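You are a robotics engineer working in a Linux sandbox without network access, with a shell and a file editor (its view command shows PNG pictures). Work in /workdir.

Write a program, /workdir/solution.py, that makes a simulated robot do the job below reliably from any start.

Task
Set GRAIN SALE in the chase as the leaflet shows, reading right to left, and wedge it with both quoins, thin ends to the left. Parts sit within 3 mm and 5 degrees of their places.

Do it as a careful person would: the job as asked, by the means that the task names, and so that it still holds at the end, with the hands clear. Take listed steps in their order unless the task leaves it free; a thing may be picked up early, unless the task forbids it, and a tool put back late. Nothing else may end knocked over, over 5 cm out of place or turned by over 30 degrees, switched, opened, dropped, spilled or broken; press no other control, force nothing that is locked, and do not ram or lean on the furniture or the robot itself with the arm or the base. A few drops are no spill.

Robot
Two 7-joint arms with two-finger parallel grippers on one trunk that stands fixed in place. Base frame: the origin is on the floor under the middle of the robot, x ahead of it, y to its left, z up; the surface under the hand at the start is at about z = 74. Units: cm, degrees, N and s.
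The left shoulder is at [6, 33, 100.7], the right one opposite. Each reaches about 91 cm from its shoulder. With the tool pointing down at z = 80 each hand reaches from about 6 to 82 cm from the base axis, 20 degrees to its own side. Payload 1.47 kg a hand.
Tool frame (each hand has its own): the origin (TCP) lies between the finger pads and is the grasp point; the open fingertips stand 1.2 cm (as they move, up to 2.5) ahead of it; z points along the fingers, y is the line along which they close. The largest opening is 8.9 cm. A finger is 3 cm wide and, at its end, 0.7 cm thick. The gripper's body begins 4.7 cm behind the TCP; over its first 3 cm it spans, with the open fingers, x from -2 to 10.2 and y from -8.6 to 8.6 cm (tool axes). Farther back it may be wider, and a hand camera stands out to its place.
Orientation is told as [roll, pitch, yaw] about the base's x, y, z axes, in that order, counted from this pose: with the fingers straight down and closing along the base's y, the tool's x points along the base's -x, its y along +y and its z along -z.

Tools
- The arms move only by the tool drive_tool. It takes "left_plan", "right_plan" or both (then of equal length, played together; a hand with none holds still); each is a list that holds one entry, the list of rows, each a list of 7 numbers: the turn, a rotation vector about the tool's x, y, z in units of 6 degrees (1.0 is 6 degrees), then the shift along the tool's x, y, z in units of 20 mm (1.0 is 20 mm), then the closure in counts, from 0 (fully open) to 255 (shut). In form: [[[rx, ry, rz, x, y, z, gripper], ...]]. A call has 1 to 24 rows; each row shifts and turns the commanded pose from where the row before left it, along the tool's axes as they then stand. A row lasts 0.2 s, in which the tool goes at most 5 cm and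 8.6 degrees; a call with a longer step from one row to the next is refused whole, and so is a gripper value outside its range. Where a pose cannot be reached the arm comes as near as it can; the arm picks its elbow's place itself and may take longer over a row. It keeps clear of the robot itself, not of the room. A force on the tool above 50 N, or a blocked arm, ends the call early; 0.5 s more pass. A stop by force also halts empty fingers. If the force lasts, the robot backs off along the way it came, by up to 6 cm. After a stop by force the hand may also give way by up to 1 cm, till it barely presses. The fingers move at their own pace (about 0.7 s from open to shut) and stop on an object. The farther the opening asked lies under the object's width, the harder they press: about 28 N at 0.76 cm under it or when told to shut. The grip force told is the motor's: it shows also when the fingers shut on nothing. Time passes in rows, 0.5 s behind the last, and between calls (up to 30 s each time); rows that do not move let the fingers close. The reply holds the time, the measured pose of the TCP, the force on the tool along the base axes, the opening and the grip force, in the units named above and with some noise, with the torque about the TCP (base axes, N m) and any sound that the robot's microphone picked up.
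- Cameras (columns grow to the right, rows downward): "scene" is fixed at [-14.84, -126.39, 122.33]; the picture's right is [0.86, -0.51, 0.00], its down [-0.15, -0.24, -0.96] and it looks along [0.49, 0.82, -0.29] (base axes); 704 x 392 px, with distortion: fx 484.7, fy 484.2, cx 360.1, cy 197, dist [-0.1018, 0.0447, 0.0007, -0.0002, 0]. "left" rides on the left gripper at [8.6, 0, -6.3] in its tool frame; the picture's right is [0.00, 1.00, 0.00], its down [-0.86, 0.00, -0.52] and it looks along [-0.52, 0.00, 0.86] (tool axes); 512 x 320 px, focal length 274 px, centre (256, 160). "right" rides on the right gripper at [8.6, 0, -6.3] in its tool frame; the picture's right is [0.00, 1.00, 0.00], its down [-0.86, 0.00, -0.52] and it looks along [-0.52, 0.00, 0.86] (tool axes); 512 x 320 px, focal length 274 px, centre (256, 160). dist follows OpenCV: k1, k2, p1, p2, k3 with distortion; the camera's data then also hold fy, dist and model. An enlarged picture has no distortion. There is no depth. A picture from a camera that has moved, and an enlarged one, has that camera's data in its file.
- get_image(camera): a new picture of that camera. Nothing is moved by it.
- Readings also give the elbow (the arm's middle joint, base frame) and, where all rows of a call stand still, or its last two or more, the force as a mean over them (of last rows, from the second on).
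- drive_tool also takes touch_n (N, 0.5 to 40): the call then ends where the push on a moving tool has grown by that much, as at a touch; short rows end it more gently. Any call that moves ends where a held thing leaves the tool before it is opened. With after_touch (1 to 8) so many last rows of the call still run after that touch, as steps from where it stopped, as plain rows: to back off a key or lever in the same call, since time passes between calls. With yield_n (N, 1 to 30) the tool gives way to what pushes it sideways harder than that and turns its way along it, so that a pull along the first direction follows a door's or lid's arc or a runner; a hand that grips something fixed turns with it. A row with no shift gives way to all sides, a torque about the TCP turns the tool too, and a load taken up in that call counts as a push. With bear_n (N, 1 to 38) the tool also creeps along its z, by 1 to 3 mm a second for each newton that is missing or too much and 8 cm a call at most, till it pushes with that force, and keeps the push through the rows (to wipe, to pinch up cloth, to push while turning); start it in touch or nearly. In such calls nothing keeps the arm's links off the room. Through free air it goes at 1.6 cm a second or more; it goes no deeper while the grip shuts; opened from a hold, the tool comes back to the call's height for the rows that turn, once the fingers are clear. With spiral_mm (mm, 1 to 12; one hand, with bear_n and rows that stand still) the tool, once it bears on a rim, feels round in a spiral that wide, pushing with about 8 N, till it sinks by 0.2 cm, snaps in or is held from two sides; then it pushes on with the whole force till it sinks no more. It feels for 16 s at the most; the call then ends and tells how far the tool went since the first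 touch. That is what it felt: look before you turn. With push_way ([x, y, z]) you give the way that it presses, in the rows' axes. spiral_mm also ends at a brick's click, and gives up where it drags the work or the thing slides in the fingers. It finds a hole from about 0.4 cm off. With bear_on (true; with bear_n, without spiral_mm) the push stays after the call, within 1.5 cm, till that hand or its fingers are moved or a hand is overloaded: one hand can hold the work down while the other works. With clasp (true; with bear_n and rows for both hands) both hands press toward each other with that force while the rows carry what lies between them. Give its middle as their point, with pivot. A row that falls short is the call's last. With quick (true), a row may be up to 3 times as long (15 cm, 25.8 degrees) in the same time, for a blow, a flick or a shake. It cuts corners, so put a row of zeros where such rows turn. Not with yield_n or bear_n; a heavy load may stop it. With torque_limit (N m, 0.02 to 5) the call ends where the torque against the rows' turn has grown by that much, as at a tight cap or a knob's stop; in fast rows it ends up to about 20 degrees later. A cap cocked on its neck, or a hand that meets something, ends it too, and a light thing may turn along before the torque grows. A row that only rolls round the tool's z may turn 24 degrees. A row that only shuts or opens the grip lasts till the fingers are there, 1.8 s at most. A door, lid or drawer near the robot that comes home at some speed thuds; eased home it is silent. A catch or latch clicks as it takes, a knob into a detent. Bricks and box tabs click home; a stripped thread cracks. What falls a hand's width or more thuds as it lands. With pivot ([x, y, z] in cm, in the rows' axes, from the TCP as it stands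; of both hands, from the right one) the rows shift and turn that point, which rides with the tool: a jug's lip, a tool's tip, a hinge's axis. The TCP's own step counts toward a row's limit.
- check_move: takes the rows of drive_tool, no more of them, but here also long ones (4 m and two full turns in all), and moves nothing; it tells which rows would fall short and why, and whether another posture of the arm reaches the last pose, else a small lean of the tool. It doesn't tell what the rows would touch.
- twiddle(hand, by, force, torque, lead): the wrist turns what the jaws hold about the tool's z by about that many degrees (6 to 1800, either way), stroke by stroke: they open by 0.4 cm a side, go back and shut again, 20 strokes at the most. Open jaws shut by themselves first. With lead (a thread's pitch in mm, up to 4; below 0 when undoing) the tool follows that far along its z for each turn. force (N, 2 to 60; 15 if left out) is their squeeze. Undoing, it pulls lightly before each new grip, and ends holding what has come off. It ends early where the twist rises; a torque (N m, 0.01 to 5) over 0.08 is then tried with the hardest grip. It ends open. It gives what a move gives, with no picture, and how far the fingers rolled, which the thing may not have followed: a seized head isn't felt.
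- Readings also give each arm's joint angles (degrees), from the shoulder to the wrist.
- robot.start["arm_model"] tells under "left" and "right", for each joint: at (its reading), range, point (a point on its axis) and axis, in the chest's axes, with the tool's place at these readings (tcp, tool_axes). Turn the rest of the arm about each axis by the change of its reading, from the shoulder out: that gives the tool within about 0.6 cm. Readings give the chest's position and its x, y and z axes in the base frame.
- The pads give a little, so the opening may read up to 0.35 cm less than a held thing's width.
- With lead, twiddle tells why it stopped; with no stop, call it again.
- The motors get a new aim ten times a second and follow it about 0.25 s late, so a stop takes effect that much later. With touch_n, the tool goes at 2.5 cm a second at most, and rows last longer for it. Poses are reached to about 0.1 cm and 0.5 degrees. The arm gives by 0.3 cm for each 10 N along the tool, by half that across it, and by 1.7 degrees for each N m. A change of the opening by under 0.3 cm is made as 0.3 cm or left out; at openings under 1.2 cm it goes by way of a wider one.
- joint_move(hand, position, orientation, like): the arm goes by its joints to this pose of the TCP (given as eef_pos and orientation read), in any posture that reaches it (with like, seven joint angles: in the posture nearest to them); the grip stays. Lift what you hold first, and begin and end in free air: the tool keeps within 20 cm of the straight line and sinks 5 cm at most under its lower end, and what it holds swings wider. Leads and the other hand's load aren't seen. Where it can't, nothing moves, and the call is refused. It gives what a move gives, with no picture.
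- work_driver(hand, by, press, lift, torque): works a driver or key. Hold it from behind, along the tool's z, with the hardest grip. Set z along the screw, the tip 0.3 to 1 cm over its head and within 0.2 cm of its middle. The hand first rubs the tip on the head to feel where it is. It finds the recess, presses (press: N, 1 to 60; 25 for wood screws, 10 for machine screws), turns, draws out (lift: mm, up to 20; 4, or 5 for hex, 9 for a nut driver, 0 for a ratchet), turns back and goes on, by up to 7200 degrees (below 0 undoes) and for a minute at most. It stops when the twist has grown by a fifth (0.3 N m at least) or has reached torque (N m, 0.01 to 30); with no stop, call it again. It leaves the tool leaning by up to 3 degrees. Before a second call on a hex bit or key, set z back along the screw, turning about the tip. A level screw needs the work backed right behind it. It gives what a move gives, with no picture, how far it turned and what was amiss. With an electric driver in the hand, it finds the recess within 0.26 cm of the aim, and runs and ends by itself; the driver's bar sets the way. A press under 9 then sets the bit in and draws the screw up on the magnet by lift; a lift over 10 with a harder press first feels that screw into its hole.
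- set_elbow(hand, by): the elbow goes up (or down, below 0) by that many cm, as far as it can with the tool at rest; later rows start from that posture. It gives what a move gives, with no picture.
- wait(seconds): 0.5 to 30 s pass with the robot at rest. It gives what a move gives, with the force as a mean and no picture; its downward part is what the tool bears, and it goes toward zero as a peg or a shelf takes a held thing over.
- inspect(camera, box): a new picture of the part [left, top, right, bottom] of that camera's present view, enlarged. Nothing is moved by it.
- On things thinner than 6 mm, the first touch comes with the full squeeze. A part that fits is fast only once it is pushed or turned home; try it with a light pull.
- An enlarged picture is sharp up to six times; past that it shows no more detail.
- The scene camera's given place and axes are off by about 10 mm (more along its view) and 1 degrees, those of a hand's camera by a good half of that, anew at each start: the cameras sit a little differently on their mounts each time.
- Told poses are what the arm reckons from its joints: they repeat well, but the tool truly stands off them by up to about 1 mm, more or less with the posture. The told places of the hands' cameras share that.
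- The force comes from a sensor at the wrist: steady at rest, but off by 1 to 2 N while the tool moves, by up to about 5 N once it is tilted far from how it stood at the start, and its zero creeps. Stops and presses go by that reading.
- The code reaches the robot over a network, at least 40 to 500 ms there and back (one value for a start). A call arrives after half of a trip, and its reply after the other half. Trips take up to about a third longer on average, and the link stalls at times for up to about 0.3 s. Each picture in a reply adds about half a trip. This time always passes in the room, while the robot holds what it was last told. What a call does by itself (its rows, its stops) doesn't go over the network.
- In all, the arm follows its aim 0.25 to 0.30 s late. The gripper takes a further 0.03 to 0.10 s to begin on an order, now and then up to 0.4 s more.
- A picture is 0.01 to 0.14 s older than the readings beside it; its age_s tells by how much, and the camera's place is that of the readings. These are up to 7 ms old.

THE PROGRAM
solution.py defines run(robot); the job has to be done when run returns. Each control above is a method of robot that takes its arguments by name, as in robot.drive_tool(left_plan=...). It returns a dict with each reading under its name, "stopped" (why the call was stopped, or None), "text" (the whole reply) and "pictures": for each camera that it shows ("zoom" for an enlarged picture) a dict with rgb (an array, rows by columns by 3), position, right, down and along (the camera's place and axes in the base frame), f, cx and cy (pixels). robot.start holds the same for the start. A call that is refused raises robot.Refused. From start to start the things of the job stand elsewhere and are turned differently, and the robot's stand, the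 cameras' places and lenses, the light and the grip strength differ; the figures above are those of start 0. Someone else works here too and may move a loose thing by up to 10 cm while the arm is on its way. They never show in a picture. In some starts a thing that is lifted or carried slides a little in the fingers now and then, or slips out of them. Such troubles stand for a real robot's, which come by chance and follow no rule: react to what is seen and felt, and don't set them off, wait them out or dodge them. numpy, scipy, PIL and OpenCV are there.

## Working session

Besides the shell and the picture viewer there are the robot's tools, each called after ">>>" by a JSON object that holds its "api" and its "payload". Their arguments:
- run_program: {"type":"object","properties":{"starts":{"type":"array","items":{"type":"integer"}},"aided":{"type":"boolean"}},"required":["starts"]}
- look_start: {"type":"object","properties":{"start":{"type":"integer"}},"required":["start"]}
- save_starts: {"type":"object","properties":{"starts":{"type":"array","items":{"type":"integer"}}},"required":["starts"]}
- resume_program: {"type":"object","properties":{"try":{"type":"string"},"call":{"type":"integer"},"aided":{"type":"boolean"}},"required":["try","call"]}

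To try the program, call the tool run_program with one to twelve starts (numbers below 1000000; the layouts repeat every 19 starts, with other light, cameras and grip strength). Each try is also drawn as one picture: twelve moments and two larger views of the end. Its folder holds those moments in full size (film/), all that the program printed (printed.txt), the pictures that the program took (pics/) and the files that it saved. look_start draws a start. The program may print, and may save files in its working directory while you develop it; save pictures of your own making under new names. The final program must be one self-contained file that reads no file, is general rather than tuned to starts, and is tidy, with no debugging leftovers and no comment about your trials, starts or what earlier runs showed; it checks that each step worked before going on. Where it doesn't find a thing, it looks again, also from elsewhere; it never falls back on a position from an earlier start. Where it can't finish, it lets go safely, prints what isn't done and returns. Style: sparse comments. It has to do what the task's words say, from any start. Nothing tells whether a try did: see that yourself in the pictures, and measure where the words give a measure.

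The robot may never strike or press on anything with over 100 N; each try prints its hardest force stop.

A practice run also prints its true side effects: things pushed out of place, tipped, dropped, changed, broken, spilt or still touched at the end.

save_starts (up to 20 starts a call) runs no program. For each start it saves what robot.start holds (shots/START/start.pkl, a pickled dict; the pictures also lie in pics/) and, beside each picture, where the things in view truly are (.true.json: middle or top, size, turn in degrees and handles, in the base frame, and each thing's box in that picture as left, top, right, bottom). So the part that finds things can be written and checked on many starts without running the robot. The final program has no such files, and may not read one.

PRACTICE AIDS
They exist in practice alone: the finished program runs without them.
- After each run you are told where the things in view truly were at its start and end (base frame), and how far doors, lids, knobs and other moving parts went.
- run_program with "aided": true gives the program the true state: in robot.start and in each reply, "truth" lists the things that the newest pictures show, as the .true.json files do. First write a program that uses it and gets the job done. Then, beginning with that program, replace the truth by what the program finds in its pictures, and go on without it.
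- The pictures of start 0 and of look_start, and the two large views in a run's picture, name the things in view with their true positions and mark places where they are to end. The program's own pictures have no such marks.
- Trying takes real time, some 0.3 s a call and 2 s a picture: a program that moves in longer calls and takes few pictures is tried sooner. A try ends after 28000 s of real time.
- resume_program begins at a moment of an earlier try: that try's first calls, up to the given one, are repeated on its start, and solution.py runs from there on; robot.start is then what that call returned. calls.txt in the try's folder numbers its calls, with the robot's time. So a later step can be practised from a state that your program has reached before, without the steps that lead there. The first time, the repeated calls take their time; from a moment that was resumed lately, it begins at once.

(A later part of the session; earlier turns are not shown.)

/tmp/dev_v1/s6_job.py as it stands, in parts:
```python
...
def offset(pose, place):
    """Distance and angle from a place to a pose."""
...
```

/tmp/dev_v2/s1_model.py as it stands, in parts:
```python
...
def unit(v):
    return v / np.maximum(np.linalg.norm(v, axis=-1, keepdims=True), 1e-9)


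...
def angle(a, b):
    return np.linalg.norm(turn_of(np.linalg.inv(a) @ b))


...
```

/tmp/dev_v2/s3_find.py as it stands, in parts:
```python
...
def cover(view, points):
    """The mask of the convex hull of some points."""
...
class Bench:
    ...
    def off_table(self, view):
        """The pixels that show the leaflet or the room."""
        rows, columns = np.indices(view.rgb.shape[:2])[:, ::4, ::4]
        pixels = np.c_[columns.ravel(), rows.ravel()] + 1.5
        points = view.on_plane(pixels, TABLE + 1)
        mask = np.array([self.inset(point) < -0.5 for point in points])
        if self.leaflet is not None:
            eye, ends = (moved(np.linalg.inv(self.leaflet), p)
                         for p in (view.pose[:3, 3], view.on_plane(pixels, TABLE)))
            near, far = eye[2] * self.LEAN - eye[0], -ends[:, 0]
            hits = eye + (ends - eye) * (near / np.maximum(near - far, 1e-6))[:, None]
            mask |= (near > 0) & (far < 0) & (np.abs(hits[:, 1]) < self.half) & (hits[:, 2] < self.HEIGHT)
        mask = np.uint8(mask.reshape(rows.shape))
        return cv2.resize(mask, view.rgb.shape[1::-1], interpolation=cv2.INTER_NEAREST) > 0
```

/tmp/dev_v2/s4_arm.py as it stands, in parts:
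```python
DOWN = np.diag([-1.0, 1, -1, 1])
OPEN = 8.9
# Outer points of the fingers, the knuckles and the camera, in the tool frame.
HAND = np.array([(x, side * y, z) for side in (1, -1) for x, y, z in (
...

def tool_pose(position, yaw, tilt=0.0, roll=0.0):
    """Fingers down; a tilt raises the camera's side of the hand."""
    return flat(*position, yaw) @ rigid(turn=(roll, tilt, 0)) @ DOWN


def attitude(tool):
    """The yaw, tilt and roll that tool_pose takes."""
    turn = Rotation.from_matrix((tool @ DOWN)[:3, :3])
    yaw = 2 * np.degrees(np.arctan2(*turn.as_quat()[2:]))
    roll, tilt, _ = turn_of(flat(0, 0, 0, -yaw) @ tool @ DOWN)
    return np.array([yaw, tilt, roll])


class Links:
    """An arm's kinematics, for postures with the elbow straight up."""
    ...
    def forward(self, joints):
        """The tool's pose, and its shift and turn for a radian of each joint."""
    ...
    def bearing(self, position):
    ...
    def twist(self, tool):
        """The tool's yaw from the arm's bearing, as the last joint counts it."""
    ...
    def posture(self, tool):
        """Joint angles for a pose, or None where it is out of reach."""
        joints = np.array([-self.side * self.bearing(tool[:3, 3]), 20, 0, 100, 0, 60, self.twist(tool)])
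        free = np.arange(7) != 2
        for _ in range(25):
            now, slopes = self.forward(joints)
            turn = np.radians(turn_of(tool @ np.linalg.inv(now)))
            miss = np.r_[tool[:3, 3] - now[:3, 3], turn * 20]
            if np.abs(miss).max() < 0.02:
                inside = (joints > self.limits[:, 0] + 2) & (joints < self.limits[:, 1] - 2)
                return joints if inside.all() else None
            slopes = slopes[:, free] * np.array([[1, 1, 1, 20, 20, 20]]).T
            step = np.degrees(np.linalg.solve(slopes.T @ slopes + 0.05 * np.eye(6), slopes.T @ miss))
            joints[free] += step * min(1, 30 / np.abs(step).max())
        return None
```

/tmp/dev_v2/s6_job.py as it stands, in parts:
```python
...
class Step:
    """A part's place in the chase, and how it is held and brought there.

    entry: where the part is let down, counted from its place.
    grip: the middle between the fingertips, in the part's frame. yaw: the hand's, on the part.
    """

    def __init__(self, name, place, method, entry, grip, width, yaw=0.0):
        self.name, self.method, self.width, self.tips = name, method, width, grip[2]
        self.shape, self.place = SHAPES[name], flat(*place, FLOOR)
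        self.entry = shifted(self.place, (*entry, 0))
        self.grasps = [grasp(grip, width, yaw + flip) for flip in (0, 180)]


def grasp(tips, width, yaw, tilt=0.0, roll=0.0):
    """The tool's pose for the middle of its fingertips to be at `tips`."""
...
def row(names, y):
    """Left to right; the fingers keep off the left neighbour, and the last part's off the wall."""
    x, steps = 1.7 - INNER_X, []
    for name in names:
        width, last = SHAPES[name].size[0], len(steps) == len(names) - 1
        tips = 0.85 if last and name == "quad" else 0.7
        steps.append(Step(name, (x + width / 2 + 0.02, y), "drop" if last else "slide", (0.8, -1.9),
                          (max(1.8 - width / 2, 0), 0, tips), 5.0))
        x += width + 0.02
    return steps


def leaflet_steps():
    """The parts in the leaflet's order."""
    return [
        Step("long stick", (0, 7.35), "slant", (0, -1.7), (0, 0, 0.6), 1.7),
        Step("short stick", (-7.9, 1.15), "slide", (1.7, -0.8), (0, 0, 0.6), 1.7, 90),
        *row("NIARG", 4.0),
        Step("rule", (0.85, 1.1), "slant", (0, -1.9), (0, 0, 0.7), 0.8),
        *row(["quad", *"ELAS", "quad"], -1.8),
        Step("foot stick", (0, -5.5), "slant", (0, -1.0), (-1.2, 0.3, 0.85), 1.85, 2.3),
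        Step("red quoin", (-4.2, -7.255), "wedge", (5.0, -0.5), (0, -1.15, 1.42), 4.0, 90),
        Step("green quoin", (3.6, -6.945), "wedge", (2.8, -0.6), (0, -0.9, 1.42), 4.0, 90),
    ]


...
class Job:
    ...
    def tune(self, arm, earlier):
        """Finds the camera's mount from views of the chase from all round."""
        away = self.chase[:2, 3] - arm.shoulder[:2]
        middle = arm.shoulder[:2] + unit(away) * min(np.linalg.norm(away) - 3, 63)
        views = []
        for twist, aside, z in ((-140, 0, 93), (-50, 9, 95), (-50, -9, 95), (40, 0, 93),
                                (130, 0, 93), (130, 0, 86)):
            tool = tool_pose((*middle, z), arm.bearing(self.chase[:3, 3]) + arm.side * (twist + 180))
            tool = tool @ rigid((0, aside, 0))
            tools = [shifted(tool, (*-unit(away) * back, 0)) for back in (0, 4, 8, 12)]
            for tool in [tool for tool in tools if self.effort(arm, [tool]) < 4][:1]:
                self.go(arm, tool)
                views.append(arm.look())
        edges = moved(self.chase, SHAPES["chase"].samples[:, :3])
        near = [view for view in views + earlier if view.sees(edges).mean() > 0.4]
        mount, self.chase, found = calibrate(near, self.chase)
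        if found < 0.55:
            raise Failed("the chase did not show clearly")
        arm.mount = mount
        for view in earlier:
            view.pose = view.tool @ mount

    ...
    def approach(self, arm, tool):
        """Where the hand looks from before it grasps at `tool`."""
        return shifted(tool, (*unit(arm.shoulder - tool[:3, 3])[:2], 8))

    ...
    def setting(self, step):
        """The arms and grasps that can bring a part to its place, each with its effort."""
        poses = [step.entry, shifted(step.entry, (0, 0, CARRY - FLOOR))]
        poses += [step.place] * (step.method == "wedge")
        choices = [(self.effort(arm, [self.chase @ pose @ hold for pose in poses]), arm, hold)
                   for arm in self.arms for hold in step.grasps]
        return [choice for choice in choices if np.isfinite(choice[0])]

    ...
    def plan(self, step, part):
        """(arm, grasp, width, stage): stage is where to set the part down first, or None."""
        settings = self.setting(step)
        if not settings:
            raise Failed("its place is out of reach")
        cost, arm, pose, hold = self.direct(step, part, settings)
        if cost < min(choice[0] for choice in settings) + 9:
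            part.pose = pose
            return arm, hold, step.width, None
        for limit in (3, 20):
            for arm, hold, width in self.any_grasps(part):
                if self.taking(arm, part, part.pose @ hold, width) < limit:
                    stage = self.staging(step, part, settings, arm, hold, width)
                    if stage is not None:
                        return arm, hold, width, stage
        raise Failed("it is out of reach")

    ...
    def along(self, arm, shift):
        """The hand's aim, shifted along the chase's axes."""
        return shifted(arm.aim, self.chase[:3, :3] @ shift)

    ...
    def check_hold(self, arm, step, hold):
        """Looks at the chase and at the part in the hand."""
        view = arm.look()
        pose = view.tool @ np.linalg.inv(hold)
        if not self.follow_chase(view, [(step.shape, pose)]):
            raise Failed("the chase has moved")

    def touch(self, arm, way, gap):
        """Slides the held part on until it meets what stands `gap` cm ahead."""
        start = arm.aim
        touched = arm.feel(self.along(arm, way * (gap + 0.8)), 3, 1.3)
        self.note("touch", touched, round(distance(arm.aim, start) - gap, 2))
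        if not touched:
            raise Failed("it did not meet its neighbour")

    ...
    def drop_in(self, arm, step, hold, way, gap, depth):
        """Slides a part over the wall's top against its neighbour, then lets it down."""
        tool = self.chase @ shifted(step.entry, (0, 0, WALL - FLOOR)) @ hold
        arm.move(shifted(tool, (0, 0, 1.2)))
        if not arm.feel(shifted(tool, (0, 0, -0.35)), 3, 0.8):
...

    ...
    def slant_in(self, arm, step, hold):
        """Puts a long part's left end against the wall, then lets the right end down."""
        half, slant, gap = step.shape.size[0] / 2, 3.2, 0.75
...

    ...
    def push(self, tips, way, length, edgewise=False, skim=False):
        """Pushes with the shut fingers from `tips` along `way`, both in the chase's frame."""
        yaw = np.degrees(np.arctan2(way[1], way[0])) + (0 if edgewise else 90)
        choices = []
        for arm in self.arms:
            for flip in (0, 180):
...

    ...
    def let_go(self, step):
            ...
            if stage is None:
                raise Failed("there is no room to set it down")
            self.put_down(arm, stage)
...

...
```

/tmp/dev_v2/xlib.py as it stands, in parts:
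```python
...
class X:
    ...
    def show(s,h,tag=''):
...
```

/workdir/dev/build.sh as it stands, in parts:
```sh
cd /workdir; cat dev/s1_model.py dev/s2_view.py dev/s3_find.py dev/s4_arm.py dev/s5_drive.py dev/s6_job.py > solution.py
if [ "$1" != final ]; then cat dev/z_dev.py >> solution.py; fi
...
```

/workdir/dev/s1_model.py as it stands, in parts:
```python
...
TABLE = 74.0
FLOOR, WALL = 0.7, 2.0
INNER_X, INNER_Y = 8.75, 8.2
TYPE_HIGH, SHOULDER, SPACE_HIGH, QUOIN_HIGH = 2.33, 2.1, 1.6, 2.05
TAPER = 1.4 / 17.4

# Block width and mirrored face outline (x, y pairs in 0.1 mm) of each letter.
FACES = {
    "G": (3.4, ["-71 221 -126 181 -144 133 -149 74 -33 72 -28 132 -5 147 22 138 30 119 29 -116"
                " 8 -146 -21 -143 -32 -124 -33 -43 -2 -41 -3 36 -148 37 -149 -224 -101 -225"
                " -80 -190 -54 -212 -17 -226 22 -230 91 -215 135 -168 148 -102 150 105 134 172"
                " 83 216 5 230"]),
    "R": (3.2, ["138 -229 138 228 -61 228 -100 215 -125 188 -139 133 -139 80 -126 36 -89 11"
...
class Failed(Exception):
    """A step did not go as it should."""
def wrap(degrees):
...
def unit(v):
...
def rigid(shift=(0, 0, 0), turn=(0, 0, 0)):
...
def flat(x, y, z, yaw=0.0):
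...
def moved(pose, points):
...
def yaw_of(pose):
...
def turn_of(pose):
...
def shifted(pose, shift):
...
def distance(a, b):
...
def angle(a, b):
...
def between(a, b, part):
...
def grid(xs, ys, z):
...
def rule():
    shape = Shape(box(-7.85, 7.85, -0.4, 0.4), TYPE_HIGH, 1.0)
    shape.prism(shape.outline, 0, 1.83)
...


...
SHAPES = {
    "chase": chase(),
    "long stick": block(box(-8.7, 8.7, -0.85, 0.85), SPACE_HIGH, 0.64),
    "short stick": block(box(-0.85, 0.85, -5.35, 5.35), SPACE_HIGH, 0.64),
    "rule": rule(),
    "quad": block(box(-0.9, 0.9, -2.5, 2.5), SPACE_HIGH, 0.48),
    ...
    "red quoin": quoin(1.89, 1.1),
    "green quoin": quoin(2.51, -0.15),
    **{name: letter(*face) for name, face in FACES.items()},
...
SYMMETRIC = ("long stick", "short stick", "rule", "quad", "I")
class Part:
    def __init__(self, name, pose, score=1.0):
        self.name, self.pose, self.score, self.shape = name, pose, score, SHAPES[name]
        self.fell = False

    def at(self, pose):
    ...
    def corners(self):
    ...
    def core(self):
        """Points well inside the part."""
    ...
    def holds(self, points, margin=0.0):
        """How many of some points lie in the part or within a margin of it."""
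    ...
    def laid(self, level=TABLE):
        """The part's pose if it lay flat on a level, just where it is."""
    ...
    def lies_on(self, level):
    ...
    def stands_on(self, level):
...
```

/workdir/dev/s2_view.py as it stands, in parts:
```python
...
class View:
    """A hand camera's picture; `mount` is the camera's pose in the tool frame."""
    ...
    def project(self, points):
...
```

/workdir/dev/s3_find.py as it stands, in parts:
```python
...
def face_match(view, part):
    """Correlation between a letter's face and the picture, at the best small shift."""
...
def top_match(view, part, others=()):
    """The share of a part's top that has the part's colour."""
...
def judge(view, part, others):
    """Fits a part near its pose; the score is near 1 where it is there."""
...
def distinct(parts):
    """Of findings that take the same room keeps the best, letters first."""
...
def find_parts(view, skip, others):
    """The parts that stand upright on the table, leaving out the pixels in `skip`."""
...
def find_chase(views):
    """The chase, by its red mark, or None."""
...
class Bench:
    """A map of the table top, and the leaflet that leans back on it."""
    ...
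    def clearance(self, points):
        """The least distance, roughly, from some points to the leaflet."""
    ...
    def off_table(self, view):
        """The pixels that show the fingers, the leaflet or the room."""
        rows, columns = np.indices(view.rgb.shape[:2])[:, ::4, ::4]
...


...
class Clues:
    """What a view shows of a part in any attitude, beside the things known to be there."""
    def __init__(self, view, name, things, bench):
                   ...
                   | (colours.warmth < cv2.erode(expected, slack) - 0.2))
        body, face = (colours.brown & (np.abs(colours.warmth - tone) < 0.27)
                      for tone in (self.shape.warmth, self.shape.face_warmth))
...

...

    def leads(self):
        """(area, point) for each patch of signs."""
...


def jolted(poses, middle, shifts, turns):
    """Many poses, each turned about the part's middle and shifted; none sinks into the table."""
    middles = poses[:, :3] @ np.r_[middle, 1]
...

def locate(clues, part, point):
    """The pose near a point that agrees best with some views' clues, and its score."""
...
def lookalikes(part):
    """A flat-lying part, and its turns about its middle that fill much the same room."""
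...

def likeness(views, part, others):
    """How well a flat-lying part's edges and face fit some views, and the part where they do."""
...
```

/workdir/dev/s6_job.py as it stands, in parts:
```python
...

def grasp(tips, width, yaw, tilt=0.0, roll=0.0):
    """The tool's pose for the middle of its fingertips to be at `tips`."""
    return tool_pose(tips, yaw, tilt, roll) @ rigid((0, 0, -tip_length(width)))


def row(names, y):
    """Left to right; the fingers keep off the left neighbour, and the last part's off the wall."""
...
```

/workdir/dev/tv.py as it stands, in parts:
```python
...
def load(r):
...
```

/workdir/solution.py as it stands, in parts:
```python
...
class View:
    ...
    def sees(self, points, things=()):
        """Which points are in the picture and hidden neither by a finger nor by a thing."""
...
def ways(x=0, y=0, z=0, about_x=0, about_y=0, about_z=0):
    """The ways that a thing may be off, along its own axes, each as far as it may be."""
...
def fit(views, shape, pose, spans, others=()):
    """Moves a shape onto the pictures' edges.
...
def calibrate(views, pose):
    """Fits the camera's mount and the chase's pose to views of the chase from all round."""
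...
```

View /tmp/a.png

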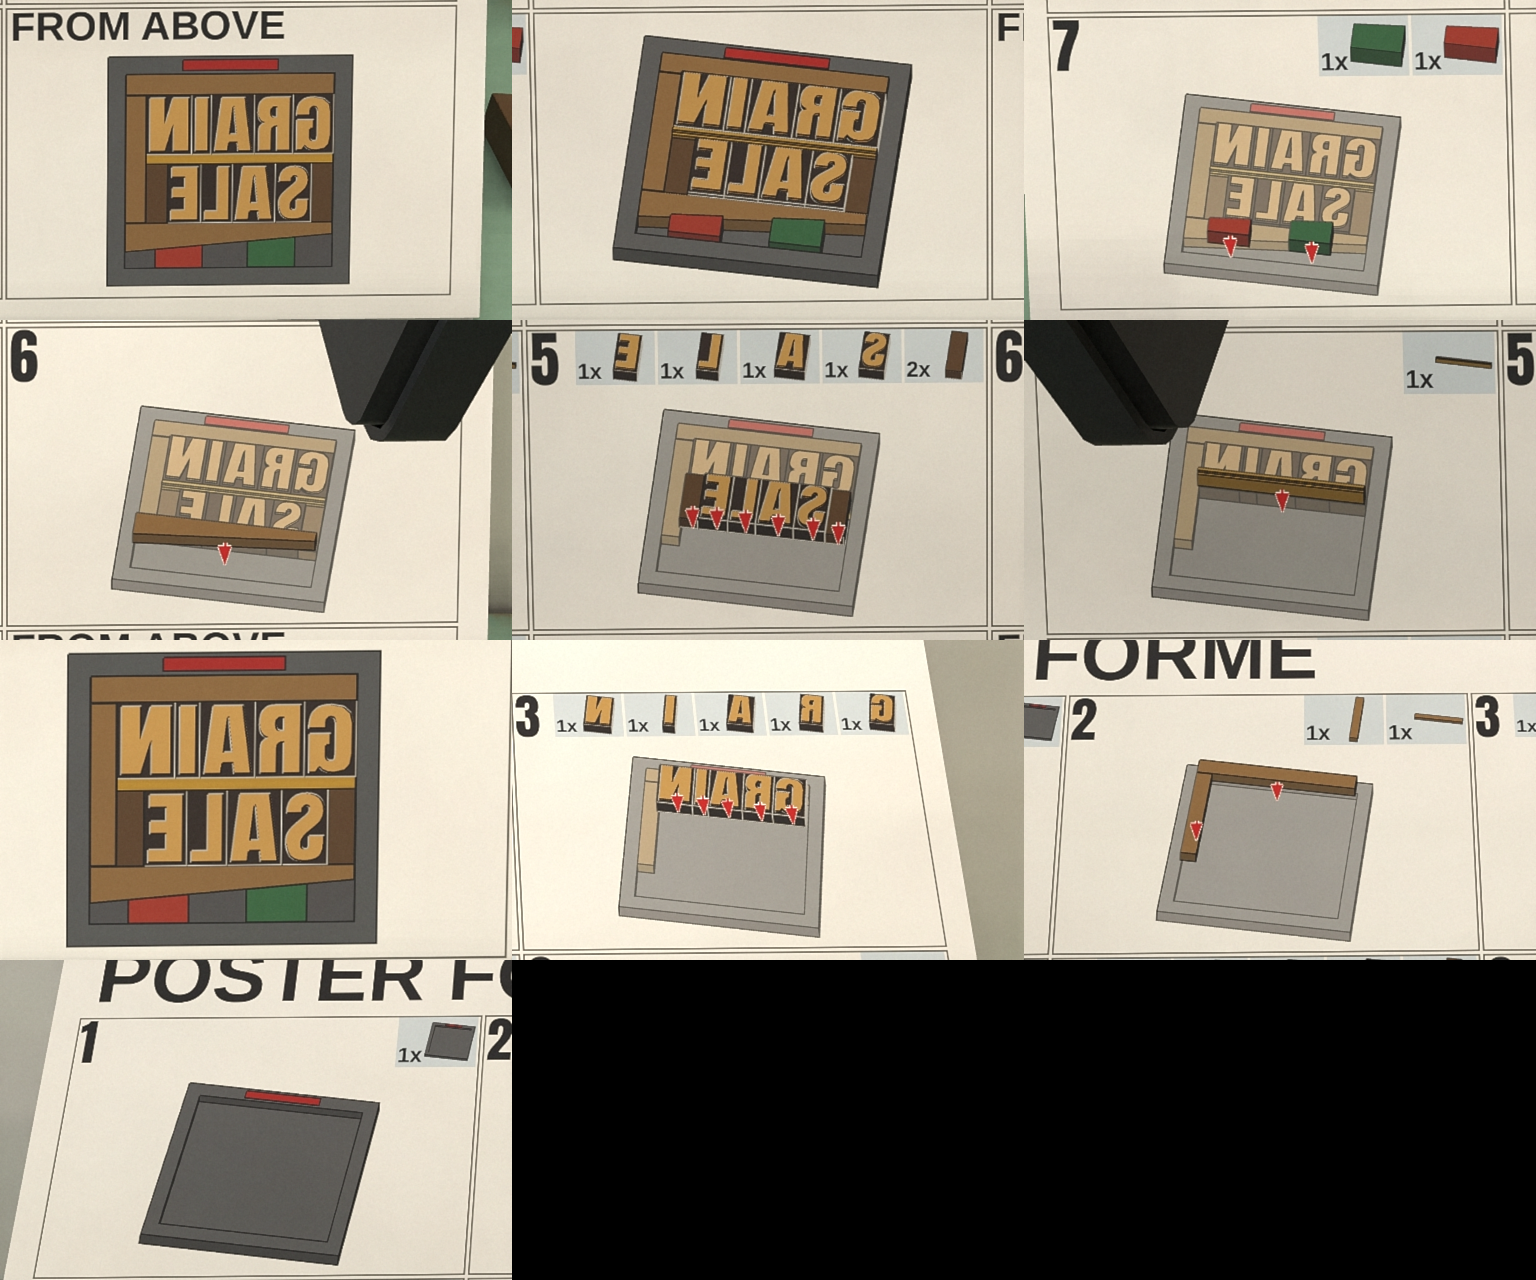

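```bash
cd /workdir; cat >> dev/s1_model.py <<'E'
def tip_length(opening):
    """How far the fingertips stand ahead of the TCP."""
    return np.sqrt(5.47 ** 2 - ((opening - 1.8) / 2) ** 2) - 2.93


E
head -5 dev/s2_view.py; python3 dev/t9.py && python3 -c "
import cv2; a=cv2.imread('/tmp/a.png'); cv2.imwrite('/tmp/a.png',cv2.resize(a,None,fx=.7,fy=.7,interpolation=cv2.INTER_AREA))"
```

```text
def sample(image, pixels):
    return cv2.remap(image, np.float32(pixels), None, cv2.INTER_CUBIC,
                     borderMode=cv2.BORDER_REPLICATE)


[(19, 'take', 'long stick'), (21, 'take', 'long stick'), (25, 'take', 'short stick'), (27, 'take', 'short stick'), (32, 'take', 'N'), (36, 'take', 'I'), (40, 'take', 'A'), (44, 'take', 'R'), (48, 'take', 'G'), (50, 'take', 'G'), (54, 'take', 'rule'), (58, 'take', 'quad'), (62, 'take', 'E'), (66, 'take', 'L'), (70, 'take', 'A'), (86, 'take', 'S'), (88, 'take', 'S'), (92, 'take', 'quad'), (96, 'take', 'foot stick'), (101, 'take', 'red quoin'), (104, 'gaze', None)]
19 long stick 1.8 0.43 [0.35 0.4  0.43 0.41 0.41] 0.23
21 long stick 0.0 0.55 [0.49 0.53 0.55 0.5  0.52] 0.21
25 short stick -0.2 0.67 [0.65 0.66 0.66 0.62 0.55] 0.19
27 short stick -0.1 0.62 [0.56 0.58 0.61 0.55 0.47] 0.19
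32 N -0.1 0.95 [0.55 0.81 0.94 0.71 0.44] 0.2
36 I 0.0 0.36 [0.11 0.25 0.36 0.25 0.03] 0.18
40 A 0.0 0.93 [0.5  0.76 0.93 0.74 0.46] 0.19
44 R 0.0 0.52 [0.29 0.41 0.52 0.36 0.15] 0.19
48 G -0.1 0.88 [0.48 0.76 0.85 0.63 0.39] 0.2
50 G 0.0 0.97 [0.54 0.8  0.97 0.74 0.45] 0.2
54 rule 0.1 0.03 [0.01 0.03 0.02 0.02 0.01] 0.23
58 quad -0.1 0.89 [0.45 0.73 0.88 0.55 0.18] 0.24
62 E 0.1 0.42 [0.15 0.28 0.42 0.35 0.17] 0.24
66 L -0.1 0.8 [0.39 0.68 0.78 0.56 0.27] 0.24
70 A -0.1 0.77 [0.43 0.67 0.77 0.56 0.31] 0.2
86 S 0.0 0.69 [0.37 0.57 0.69 0.55 0.39] 0.19
88 S -0.2 0.8 [0.49 0.71 0.79 0.58 0.3 ] 0.19
92 quad -0.1 0.92 [0.44 0.71 0.91 0.58 0.2 ] 0.19
96 foot stick -0.7 0.62 [0.61 0.61 0.59 0.6  0.58] 0.19
101 red quoin -0.1 0.73 [0.4  0.63 0.71 0.54 0.24] 0.19
```

View /tmp/a.png

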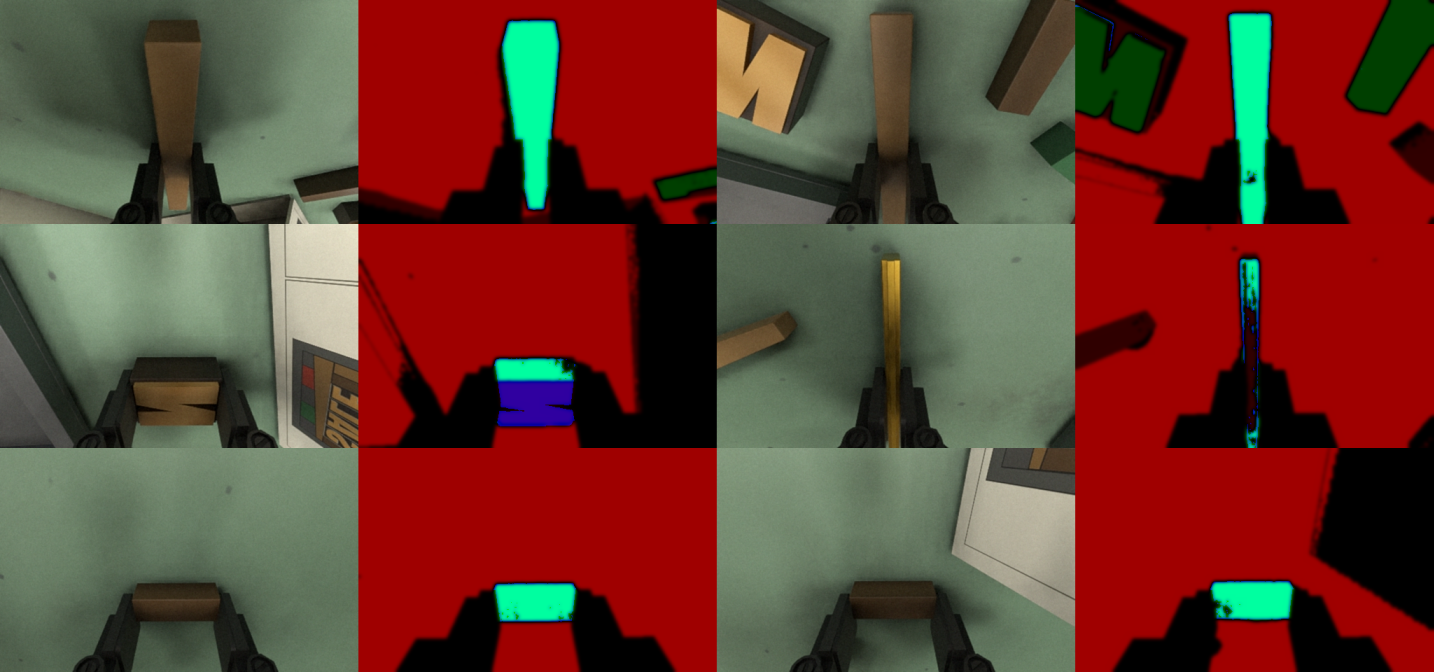

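```bash
cd /workdir; python3 - <<'E'
s=open('dev/s1_model.py').read()
s=s.replace("TYPE_HIGH, 1.0)","TYPE_HIGH, 1.12)")
open('dev/s1_model.py','w').write(s)
s=open('dev/s3_find.py').read()
s=s.replace("np.abs(colours.warmth - tone) < 0.27)","np.abs(colours.warmth - tone) < 0.17 + tone / 4)")
s=s.replace('''    def leads(self):''','''    def offset(self, part, way):
        """How far along a way the signs lie from a part's outline."""
        shifts, gain = np.arange(-3, 3.01, 0.1), self.gains.max(0)
        sums = [gain[self.view.cover(part.corners() + shift * way)].sum() for shift in shifts]
        return shifts[np.argmax(np.array(sums) / self.scale ** 2 - 0.1 * np.abs(shifts))]

    def leads(self):''')
s=s.replace('''and shifted; none sinks into the table."""''','''and shifted."""''')
s=s.replace('"""The pixels that show the fingers, the leaflet or the room."""','"""The pixels that show the leaflet or the room."""')
open('dev/s3_find.py','w').write(s)

s=open('dev/s4_arm.py').read()
s=s.replace("np.linalg.inv","inv").replace("np.linalg.norm","norm")
a=s.index('# Outer points'); b=s.index('def tool_pose')
s=s[:a]+'''

def hand_points(opening):
    """Outer points of the fingers, the knuckles, the camera and the wrist, in the tool frame."""
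    finger, knuckle = opening / 2 + 0.75, max(opening / 2 + 4.15, 6.0)
    return np.array([(x, side * y, z) for side in (1, -1) for x, y, z in (
        (1.5, finger, tip_length(opening)), (-1.5, finger, tip_length(opening)),
        (2, knuckle, -4.7), (-2, knuckle, -4.7), (10.4, 2.5, -4.7), (11.5, 2.5, -8), (-5, 4, -12))])


def finger_points(width, opening):
    """Points on the fingers, over the way that they close on a width, in the tool frame."""
    ys = np.linspace(width / 2 + 0.3, opening / 2 + 0.64, 4)
    profile = [(y, 0) for y in ys] + [(opening / 2 + 1.3, up) for up in (0.7, 1.5, 2.5, 3.5)]
    profile += [(y, up) for y in ys[::3] for up in (0.7, 1.5, 2.5, 3.5)]
    return np.array([(x, side * y, tip_length(width) - up) for x in np.linspace(-1.5, 1.5, 7)
                     for y, up in profile for side in (1, -1)])


'''+s[b:]
s=s.replace('''def attitude(tool):''','''def grasp(tips, width, yaw, tilt=0.0, roll=0.0):
    """The tool's pose for the middle of its fingertips to be at `tips`."""
    return tool_pose(tips, yaw, tilt, roll) @ rigid((0, 0, -tip_length(width)))


def attitude(tool):''')
s=s.replace('''        free = np.arange(7) != 2
''','''        if norm(moved(tool, (0, 0, -20)) - self.shoulder) > 85:
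            return None
        free = np.arange(7) != 2
''') if False else s
open('dev/s4_arm.py','w').write(s.rstrip()+'\n\n\n')
E
cat > dev/s5_drive.py <<'E'
class Arm(Links):
    """Moves one hand; keeps track of the pose that it was last told and of what it holds."""

    def __init__(self, robot, name):
        super().__init__(robot.start, name)
        self.robot, self.name, self.reading = robot, name, robot.start
        self.aim, self.grip = self.measured(), OPEN
        self.part = self.hold = self.held_width = None
        picture = robot.start["pictures"][name]
        camera = np.eye(4)
        camera[:3] = np.transpose([picture[k] for k in ("right", "down", "along", "position")])
        camera[:3, :3] = Rotation.from_matrix(camera[:3, :3]).as_matrix()
        self.mount = inv(self.aim) @ camera
        self.view = View(picture, self.mount, self.aim, OPEN, np.array([-0.15, -0.19, 5.0]))

    def call(self, control, **arguments):
        try:
            return getattr(self.robot, control)(**arguments)
        except self.robot.Refused as refusal:
            raise Failed(str(refusal)) from None

    def read(self, key):
        return self.reading[f"{self.name}_{key}"]

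    def measured(self):
        pose = rigid(self.read("eef_pos"))
        pose[:3, :3] = Rotation.from_euler("xyz", self.read("orientation"), degrees=True).as_matrix()
        return pose @ DOWN

    def held(self):
        """The part in the hand, where it now is."""
        return self.part.at(self.aim @ inv(self.hold))

    def look(self):
        self.reading = self.call("wait", seconds=0.5)
        self.settle()
        picture = self.call("get_image", camera=self.name)["pictures"][self.name]
        self.view = View(picture, self.mount, self.measured(), self.read("gripper_width"),
                         self.view.table)
        return self.view

    def enlarge(self, points):
        """An enlarged view of some points of the last view."""
        pixels, size = self.view.project(points), np.array(self.view.rgb.shape[1::-1])
        half = size / 2 * max((np.ptp(pixels, axis=0) / size).max() + 0.08, 0.25)
        if half[0] > size[0] / 3:
            return self.view
        middle = ((pixels.min(0) + pixels.max(0)) / 2).clip(half, size - half)
        window = [int(v) for v in np.r_[middle - half, middle + half]]
        picture = self.call("inspect", camera=self.name, box=window)["pictures"]["zoom"]
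        return View(picture, self.mount, self.measured(), self.read("gripper_width"),
                    self.view.table)

    def halt(self):
        self.reading = self.call("wait", seconds=1.0)
        self.aim = self.measured()

    def slipped(self):
        return self.part is not None and self.read("gripper_width") < self.held_width - 0.4

    def settle(self, stop_allowed=False):
        """Checks the last move: that it arrived, and that what was held still is."""
        if self.slipped():
            raise Failed("it slipped out of the fingers")
        if self.reading["stopped"] and not stop_allowed:
            raise Failed(self.reading["stopped"])
        if distance(self.aim, self.measured()) > 0.4 or angle(self.aim, self.measured()) > 2:
            raise Failed("the arm fell short")

    def drive(self, goal, shares, **options):
        """Goes the straight way to `goal`, a row for each share of it; true at a touch."""
        start, closure = self.aim, float(np.clip(255 * (1 - self.grip / OPEN), 0, 255))
        for first in range(0, len(shares), 24):
            rows = []
            for share in shares[first:first + 24]:
                pose = between(start, goal, share)
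                step = inv(self.aim) @ pose
                rows.append([*(turn_of(step) / 6).tolist(), *(step[:3, 3] / 2).tolist(), closure])
                self.aim = pose
            self.reading = self.call("drive_tool", **{f"{self.name}_plan": [rows]}, **options)
            touched = bool(self.reading["stopped"]) and "touch_n" in options
            if touched:
                way, gone = (goal - start)[:3, 3], (self.measured() - start)[:3, 3]
                self.aim = between(start, goal, gone @ way / max(way @ way, 1e-6))
            self.settle(touched)
            if touched:
                return True
        return False

    def move(self, goal, grip=None, step=3.0, turn=8.0):
        if grip is not None:
            self.grip = min(grip, OPEN)
        count = max(distance(self.aim, goal) / step, angle(self.aim, goal) / turn, 1)
        self.drive(goal, np.linspace(0, 1, int(np.ceil(count)) + 1)[1:])

    def lift(self, height, step=3.0):
        self.move(shifted(self.aim, (0, 0, height)), step=step)

    def creep(self, goal, force, slow):
        length = max(distance(self.aim, goal), 1e-3)
        left = np.r_[np.arange(0, slow, 0.08), np.arange(slow, 30, 0.3)]
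        return self.drive(goal, 1 - left[left < length][::-1] / length, touch_n=force)

    def feel(self, goal, force, slow):
        """Moves until something is touched, the last `slow` cm at a crawl; true at a touch.

        The force reads false at speed, so a touch before the crawl has to come twice.
        """
        while self.creep(goal, force, slow):
            here, left = self.aim, distance(self.aim, goal)
            if left < slow:
                return True
            self.move(between(here, goal, -0.15 / left))
            if self.creep(between(here, goal, min(0.35 / left, 1)), force, 1):
                return True
        return False

    def lower(self, goal, leeway=0.15, force=5.0):
        """Goes down to `goal`, or to just above what it meets within `leeway` of it."""
        if self.feel(goal, force, 0.16):
            if distance(self.aim, goal) > leeway:
                raise Failed("something was in the way")
            self.lift(0.1)

    def close_on(self, width):
        """Grips; true where what is between the fingers has about that width."""
        self.move(self.aim, max(width - 0.9, 0))
        self.held_width = self.read("gripper_width")
        return -0.45 < self.held_width - width < 0.3

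    def release(self, slack):
        self.part = None
        self.move(self.aim, self.read("gripper_width") + slack)

    def jump(self, goal, joints):
        angles = Rotation.from_matrix((goal @ DOWN)[:3, :3]).as_euler("xyz", degrees=True)
        self.reading = self.call("joint_move", hand=self.name, position=goal[:3, 3].tolist(),
                                 orientation=angles.tolist(), like=joints.tolist())
        self.aim = goal
        self.settle()

    def legs(self, start, goal, length):
        """Poses from `start` on to `goal`, turning the way that the wrist allows."""
        ends = [np.r_[pose[:3, 3], self.twist(pose), attitude(pose)[1:]] for pose in (start, goal)]
        count = int(distance(start, goal) // length) + 1
        return [tool_pose(v[:3], self.bearing(v[:3]) + self.side * (v[3] + 180), *v[4:])
                for v in np.linspace(*ends, count + 1)[1:]]

    def travel(self, goal, bench):
        """Goes through free air, round the leaflet and with no dip on the way."""
        body = hand_points(self.read("gripper_width"))
        if self.part:
            body = np.vstack([body, self.part.at(inv(self.hold)).corners()])
        ends = [moved(pose, body) for pose in (self.aim, goal)]
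        lowest = min(points[:, 2].min() for points in ends) - 0.4
        room = min([1.5] + [bench.clearance(points) - 0.3 for points in ends if bench])
        for length, back, up in ((200, 0, 0), (25, 0, 0), (25, 6, 0), (25, 14, 0), (10, 0, 0),
                                 (10, 10, 0), (25, 4, 4), (25, 10, 10), (25, 8, 28)):
            stops = [self.aim, goal]
            if back:
                stops[1:1] = [shifted(pose, (-min(back, max(pose[0, 3] - 40, 0)), 0, up))
                              for pose in stops]
            poses = [pose for pair in zip(stops, stops[1:]) for pose in self.legs(*pair, length)]
            postures = [np.array(self.read("joint angles"))] + [self.posture(p) for p in poses]
            if any(joints is None for joints in postures):
                continue
            swept = np.vstack([moved(self.forward(joints)[0], body)
                               for pair in zip(postures, postures[1:])
                               for joints in np.linspace(*pair, 20)[1:]])
            if swept[:, 2].min() > lowest and (not bench or bench.clearance(swept) > room):
                for pose, joints in zip(poses, postures[1:]):
                    self.jump(pose, joints)
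                return
        raise Failed("there is no free way")


E
grep -n "stopped\|left the\|leaves" runs/010_start14/calls.txt | head -5; grep -n "stopped\|left" runs/010_start2/notes.txt | head; tail -22 runs/010_start2/notes.txt | cut -c1-220
```

```text
2:  96.9 p18 tune left [45.18 10.88 74.  ][  0.    0.  -44.3] 0.00
12: 167.0 p22 plan short stick [62.83 52.96] left [270.   0.   0.] None
20: 220.6 p26 plan N [74.69 39.58] left [180.   0.   0.] None
28: 284.9 p31 plan I [64.12 18.7 ] left [180.   0.   0.] None
37: 340.6 p35 plan A [52.71 31.44] left [180.   0.   0.] None
45: 391.2 p39 plan R [46.58 48.03] left [0. 0. 0.] None
53: 449.3 p43 plan G [66.84 33.35] left [0. 0. 0.] None
86:left_eef_pos: [29.93, 48.15, 104.04]
87:left_orientation: [-0.1, 0.1, 90.0]
88:left_wrist_force: [-1.1, 1.7, -0.1]
TypeError: unsupported operand type(s) for +: 'NoneType' and 'float'

time: 539.7
left_eef_pos: [29.93, 48.15, 104.04]
left_orientation: [-0.1, 0.1, 90.0]
left_wrist_force: [-1.1, 1.7, -0.1]
left_ft_torque: [-0.19, -0.14, 0.01]
left_gripper_width: 8.89
left_gripper_force: 0.1
left_joint angles: [-34.0, -38.9, 1.4, 138.5, 1.0, 80.4, -123.1]
left_elbow: [-5.8, 24.9, 126.81]
right_eef_pos: [53.67, -0.38, 81.04]
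right_orientation: [-0.1, 1.2, -63.2]
right_wrist_force: [-3.6, 6.8, 0.0]
right_ft_torque: [-0.63, -0.28, 0.02]
right_gripper_width: 0.0
right_gripper_force: 22.8
right_joint angles: [31.5, 31.1, 2.7, 101.4, -0.2, 47.5, -82.9]
right_elbow: [22.58, -22.5, 123.1]
chest position: [-0.07, 0.14, 100.69]
chest axes: [[1.0, 0.0004, 0.0007], [-0.0004, 1.0, -0.0013], [-0.0007, 0.0013, 1.0]]
stopped (right hand): the held thing left the tool; the commanded pose is now the measured one
```

```bash
cd /workdir; cat > dev/t10.py <<'E'
exec(open('dev/tv.py').read()); exec(open('dev/s4_arm.py').read())
st=pickle.load(open('shots/0/start.pkl','rb')); A=Links(st,'left'); r=np.random.default_rng(0); R=[];t=time.time()
for _ in range(2500):
    tool=tool_pose((r.uniform(20,95),r.uniform(-30,70),r.uniform(76,110)),r.uniform(0,360),r.uniform(-25,60),r.choice([0,0,24,-24,45]))
    j=A.posture(tool); R.append([j is not None]+[norm(moved(tool,(0,0,-L))-A.shoulder) for L in (15,20,25,30)])
R=np.array(R); print(time.time()-t,R[:,0].mean(),A.shoulder)
for i in range(1,5): m=R[R[:,0]>0,i].max(); print(i,m,((R[:,0]==0)&(R[:,i]<=m)).mean())
E
python3 dev/t10.py
```

```text
7.856401443481445 0.5644 [  6.01  33.01 100.69]
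1 76.76724064619088 0.1664
2 73.65225864214204 0.1144
3 72.30384901451056 0.0824
4 74.09118053291616 0.0952
```

```bash
cd /workdir; python3 - <<'E'
s=open('dev/s4_arm.py').read()
s=s.replace('''        joints = np.array([-self.side * self.bearing(tool[:3, 3]), 20, 0, 100, 0, 60, self.twist(tool)])
''','''        if norm(moved(tool, (0, 0, -25)) - self.shoulder) > 73:
            return None
        swing = -self.side * self.bearing(tool[:3, 3])
        joints = np.array([swing, 20, 0, 100, 0, 60, self.twist(tool)])
''')
open('dev/s4_arm.py','w').write(s)
s=open('dev/s1_model.py').read()
s=s.replace("        self.fell = False\n","").replace("import cv2\n","from itertools import chain, islice, product\n\nimport cv2\n")
s=s.replace('''TAPER = 1.4 / 17.4
''','''TAPER = 1.4 / 17.4
OPEN = 8.9
CARRY = 3.7  # over the table: a carried part's underside, or the fingertips between pushes
''')
open('dev/s1_model.py','w').write(s)
s=open('dev/s4_arm.py').read()
open('dev/s4_arm.py','w').write(s.replace("OPEN = 8.9\n",""))
E
cat > dev/s6_survey.py <<'E'
class Rig:
    """The two arms, of which one works while the other is parked."""

    def __init__(self, robot):
        self.arms = [Arm(robot, "left"), Arm(robot, "right")]
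        self.busy = list(self.arms)
        self.bench = None

    def park(self, arm):
        arm.travel(tool_pose((30, arm.side * 48, 104), arm.side * 90), self.bench)
        self.busy.remove(arm)

    def go(self, arm, tool, grip=None):
        for other in [other for other in self.busy if other is not arm]:
            self.park(other)
        self.busy = [arm]
        if angle(arm.aim, tool) > 20 or distance(arm.aim, tool) > 12:
            if grip is not None and grip < arm.grip:
                arm.move(arm.aim, grip)
            arm.travel(tool, self.bench)
            if grip in (None, arm.grip):
                return
        arm.move(tool, grip, 2.0)

    def rise(self, arm):
        points = moved(arm.aim, hand_points(arm.read("gripper_width")))
        if arm.part:
            points = np.vstack([points, arm.held().corners()])
        gap = TABLE + CARRY - points[:, 2].min()
        if gap > 0.1:
            arm.lift(gap, 1.0)

    def effort(self, arm, tools, opening=OPEN):
        """How awkward some poses are for an arm; infinite where one cannot be taken."""
        worst, hand = 0.0, hand_points(opening)
        for tool in tools:
            room = self.bench.clearance(moved(tool, hand)) if self.bench else 50
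            joints = arm.posture(tool) if room > 0.3 and arm.side * tool[1, 3] > -28 else None
            if joints is None or joints[3] < 27 or abs(joints[6]) > 171:
                return np.inf
            worst = max(worst, max(50 - joints[3], 0) / 5 + max(joints[3] - 168, 0) / 2
                        + max(3 - room, 0) * 2)
        return worst

    def handy(self, choices, opening=OPEN):
        """The arm and poses of the easiest of some (arm, poses, drawback) choices, or None."""
        costs = [self.effort(arm, tools, opening) + drawback + 3 * (arm not in self.busy)
                 + abs(arm.twist(tools[0]) - arm.twist(arm.aim)) / 100
                 for arm, tools, drawback in choices]
        return choices[int(np.argmin(costs))][:2] if np.isfinite(min(costs)) else None

    def look_from(self, choices):
        """A view from the handiest of some choices, or None."""
        choice = self.handy(choices)
        if choice is None:
            return None
        arm, (tool,) = choice
        self.go(arm, tool, OPEN)
        return arm.look()

    def gaze(self, point, reach, yaws=range(0, 360, 45), tilts=(31, 15, 0, 50)):
        """A view of a point from `reach` cm; at a tilt of 31 the camera looks straight down."""
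        choices = []
        for arm, yaw, tilt in product(self.arms, yaws, tilts):
            tool = tool_pose((0, 0, 0), yaw, tilt)
            camera = tool @ arm.mount
            eye = point - reach * unit(camera[:3, 2] - 0.12 * camera[:3, 1])
            drawback = abs(tilt - tilts[0]) / 10
            choices.append((arm, [shifted(tool, eye - camera[:3, 3])], drawback))
        return self.look_from(choices)

    def overview(self, arm, x=60, z=110, ys=(50, 30, 10)):
        views = [self.look_from([(arm, [tool_pose((x - back, arm.side * y, z), arm.side * 90, 31)],
                                  back * 10) for back in (0, 5, 10)]) for y in ys]
        return [view for view in views if view]

    def survey(self, *place):
        arms = sorted(self.arms, key=lambda arm: arm not in self.busy)
        return [view for arm in arms for view in self.overview(arm, *place)]


class Survey(Rig):
    """Keeps track of the chase and of the parts: loose, placed, held or lost."""

    def __init__(self, robot, names):
        super().__init__(robot)
        self.names, self.chase = names, None
        self.loose, self.placed, self.lost = [], [], []

    def things(self, without=None):
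        return [part for part in self.loose + self.placed + [self.chase] if part is not without]

    def wanted(self, name):
        parts = self.loose + self.placed + self.lost + [arm.part for arm in self.arms if arm.part]
        return self.names.count(name) > sum(part.name == name for part in parts)

    def prepare(self):
        views = {arm: self.overview(arm) for arm in self.arms}
        every = [view for arm in self.arms for view in views[arm]]
        self.bench = Bench(every)
        self.chase = find_chase(every) or self.seek_chase()
        for arm in self.arms[::-1]:
            self.tune(arm, views[arm])
        self.bench = Bench(every)
        self.take_stock(every)
        for place in ((50, 104), (64, 102, (56, 40, 22, 4))):
            if any(map(self.wanted, self.names)):
                self.take_stock(self.survey(*place))

    def seek_chase(self):
        for x, z in ((55, 108), (46, 104)):
            for arm in sorted(self.arms, key=lambda arm: arm not in self.busy):
                chase = find_chase(self.overview(arm, x, z, (2, 16)))
                if chase:
                    return chase
        raise Failed("the chase is not to be seen")

    def move_chase(self, pose):
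        for part in self.placed:
            part.pose = pose @ inv(self.chase.pose) @ part.pose
        self.chase.pose = pose

    def follow_chase(self, view, others=()):
        """Corrects the chase's pose; false where it is not where it was."""
        pose, found, count = fit(view, self.chase, ways(0.6, 0.6, about_z=2),
                                 self.things(self.chase) + list(others))
        self.note("chase", inv(self.chase.pose) @ pose, found, count)
        if found > 0.45 and count > 50:
            self.move_chase(pose)
        return found > 0.45 or count <= 50

    def tune(self, arm, earlier):
        """Finds the camera's mount from views of the chase from all round."""
        middle = self.chase.middle()
        away = middle[:2] - arm.shoulder[:2]
        over = arm.shoulder[:2] + unit(away) * min(norm(away) - 3, 63)
        views = []
        for twist, aside, z in ((-140, 0, 93), (-50, 9, 95), (-50, -9, 95), (40, 0, 93),
                                (130, 0, 93), (130, 0, 86)):
            tool = tool_pose((*over, z), arm.bearing(middle) + arm.side * (twist + 180))
            tool = tool @ rigid((0, aside, 0))
            tools = [shifted(tool, (*-unit(away) * back, 0)) for back in (0, 4, 8, 12)]
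            for tool in [tool for tool in tools if self.effort(arm, [tool]) < 4][:1]:
                self.go(arm, tool)
                views.append(arm.look())
        edges = moved(self.chase.pose, self.chase.shape.samples[:, :3])
        near = [view for view in views + earlier if view.sees(edges).mean() > 0.4]
        mount, pose, found = calibrate(near, self.chase) if len(near) > 2 else (None, None, 0)
        if found < 0.55:
            raise Failed("the chase did not show clearly")
        arm.mount, self.chase.pose = mount, pose
        for view in earlier:
            view.pose = view.tool @ mount

    def take_stock(self, views):
        """Follows the loose parts that some views show, and adds those still wanted."""
        found = []
        for view in views:
            self.loose = [part for part in self.loose
                          if view.share(view.colours.table, part.core()) < 0.6]
            skip = self.bench.off_table(view) | view.cover(self.chase.corners())
            found += find_parts(view, skip, [self.chase])
        for part in distinct(found):
            there = [old for old in self.loose if old.holds(part.core())]
            same = [old for old in there if old.name == part.name]
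            if same:
                same[0].pose = part.pose
            elif self.wanted(part.name) and all(old.score < part.score for old in there):
                self.loose = [old for old in self.loose if old not in there] + [part]

    def spot(self, arm, part):
        """Takes a close look at a loose part; false where it is not there."""
        view, others = arm.look(), self.things(part)
        if part.name in ("N", "red quoin", "green quoin") and judge(view, part, others).score > 0.6:
            view = arm.enlarge(part.at(part.pose @ np.diag([1.7, 1.7, 1, 1])).corners())
        found = [judge(view, part.at(part.pose @ flat(0, 0, 0, yaw)), others)
                 for yaw in ((0,) if part.name in SYMMETRIC else (0, 180))]
        best = max(found, key=lambda guess: guess.score)
        self.note("spot", part.name, inv(part.pose) @ best.pose, *[f.score for f in found])
        if best.score > 0.65:
            part.pose = best.pose
        return best.score > 0.65

    def miss(self, part):
        """Looks round for a part that is not where it was seen."""
        self.loose.remove(part)
        self.take_stock([view for view in [self.gaze(part.middle(), 32)] if view])
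        if self.wanted(part.name):
            self.lost.append(part)

    def clues(self, view, part):
        return Clues(view, part.name, self.things(part), self.bench)

    def circle(self, part, point):
        """Views of a point from above and, aslant, from four sides."""
        reach = 27 if part.shape.long else 21
        near = point + np.reshape(np.meshgrid(*[(-1, 1)] * 3), (3, -1)).T * (3.5, 3.5, 2)
        sides = [(range(0, 360, 45), (31, 15))]
        sides += [((yaw, yaw + 25, yaw - 25), (-12, 0, 12)) for yaw in (0, 90, 180, 270)]
        return [self.gaze(point, reach, *side) and (self.busy[0].view if part.shape.long
                                                    else self.busy[0].enlarge(near))
                for side in sides]

    def hunt(self, part):
        """Finds a part in any attitude; returns the ways that it may lie, each with a score."""
        for search in (lambda: [self.gaze(part.middle() * (1, 1, 0) + (0, 0, TABLE), 32)],
                       self.survey, lambda: self.survey(50, 104)):
            views = [view for view in search() if view]
            self.take_stock(views)
            leads = [lead for view in views for lead in self.clues(view, part).leads()]
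            leads.sort(key=lambda lead: norm(lead[1] - part.middle()) / 20 - np.log(lead[0]))
            tried = []
            for _, point in leads:
                if len(tried) < 3 and all(norm(point - other) > 4 for other in tried):
                    tried.append(point)
                    guesses = self.examine(part, point)
                    if guesses:
                        part.pose = guesses[0].pose
                        return guesses
        raise Failed("it is not to be seen")

    def examine(self, part, point):
        views = [view for view in self.circle(part, point) if view]
        clues = [self.clues(view, part) for view in views]
        pose, score = locate(clues, part, point) if len(views) > 1 else (None, 0)
        self.note("locate", part.name, point, pose, score, len(views))
        if score < 0.25:
            return []
        found = part.at(pose)
        if not (found.lies_on(TABLE) or found.lies_on(TABLE + FLOOR)):
            return [found]
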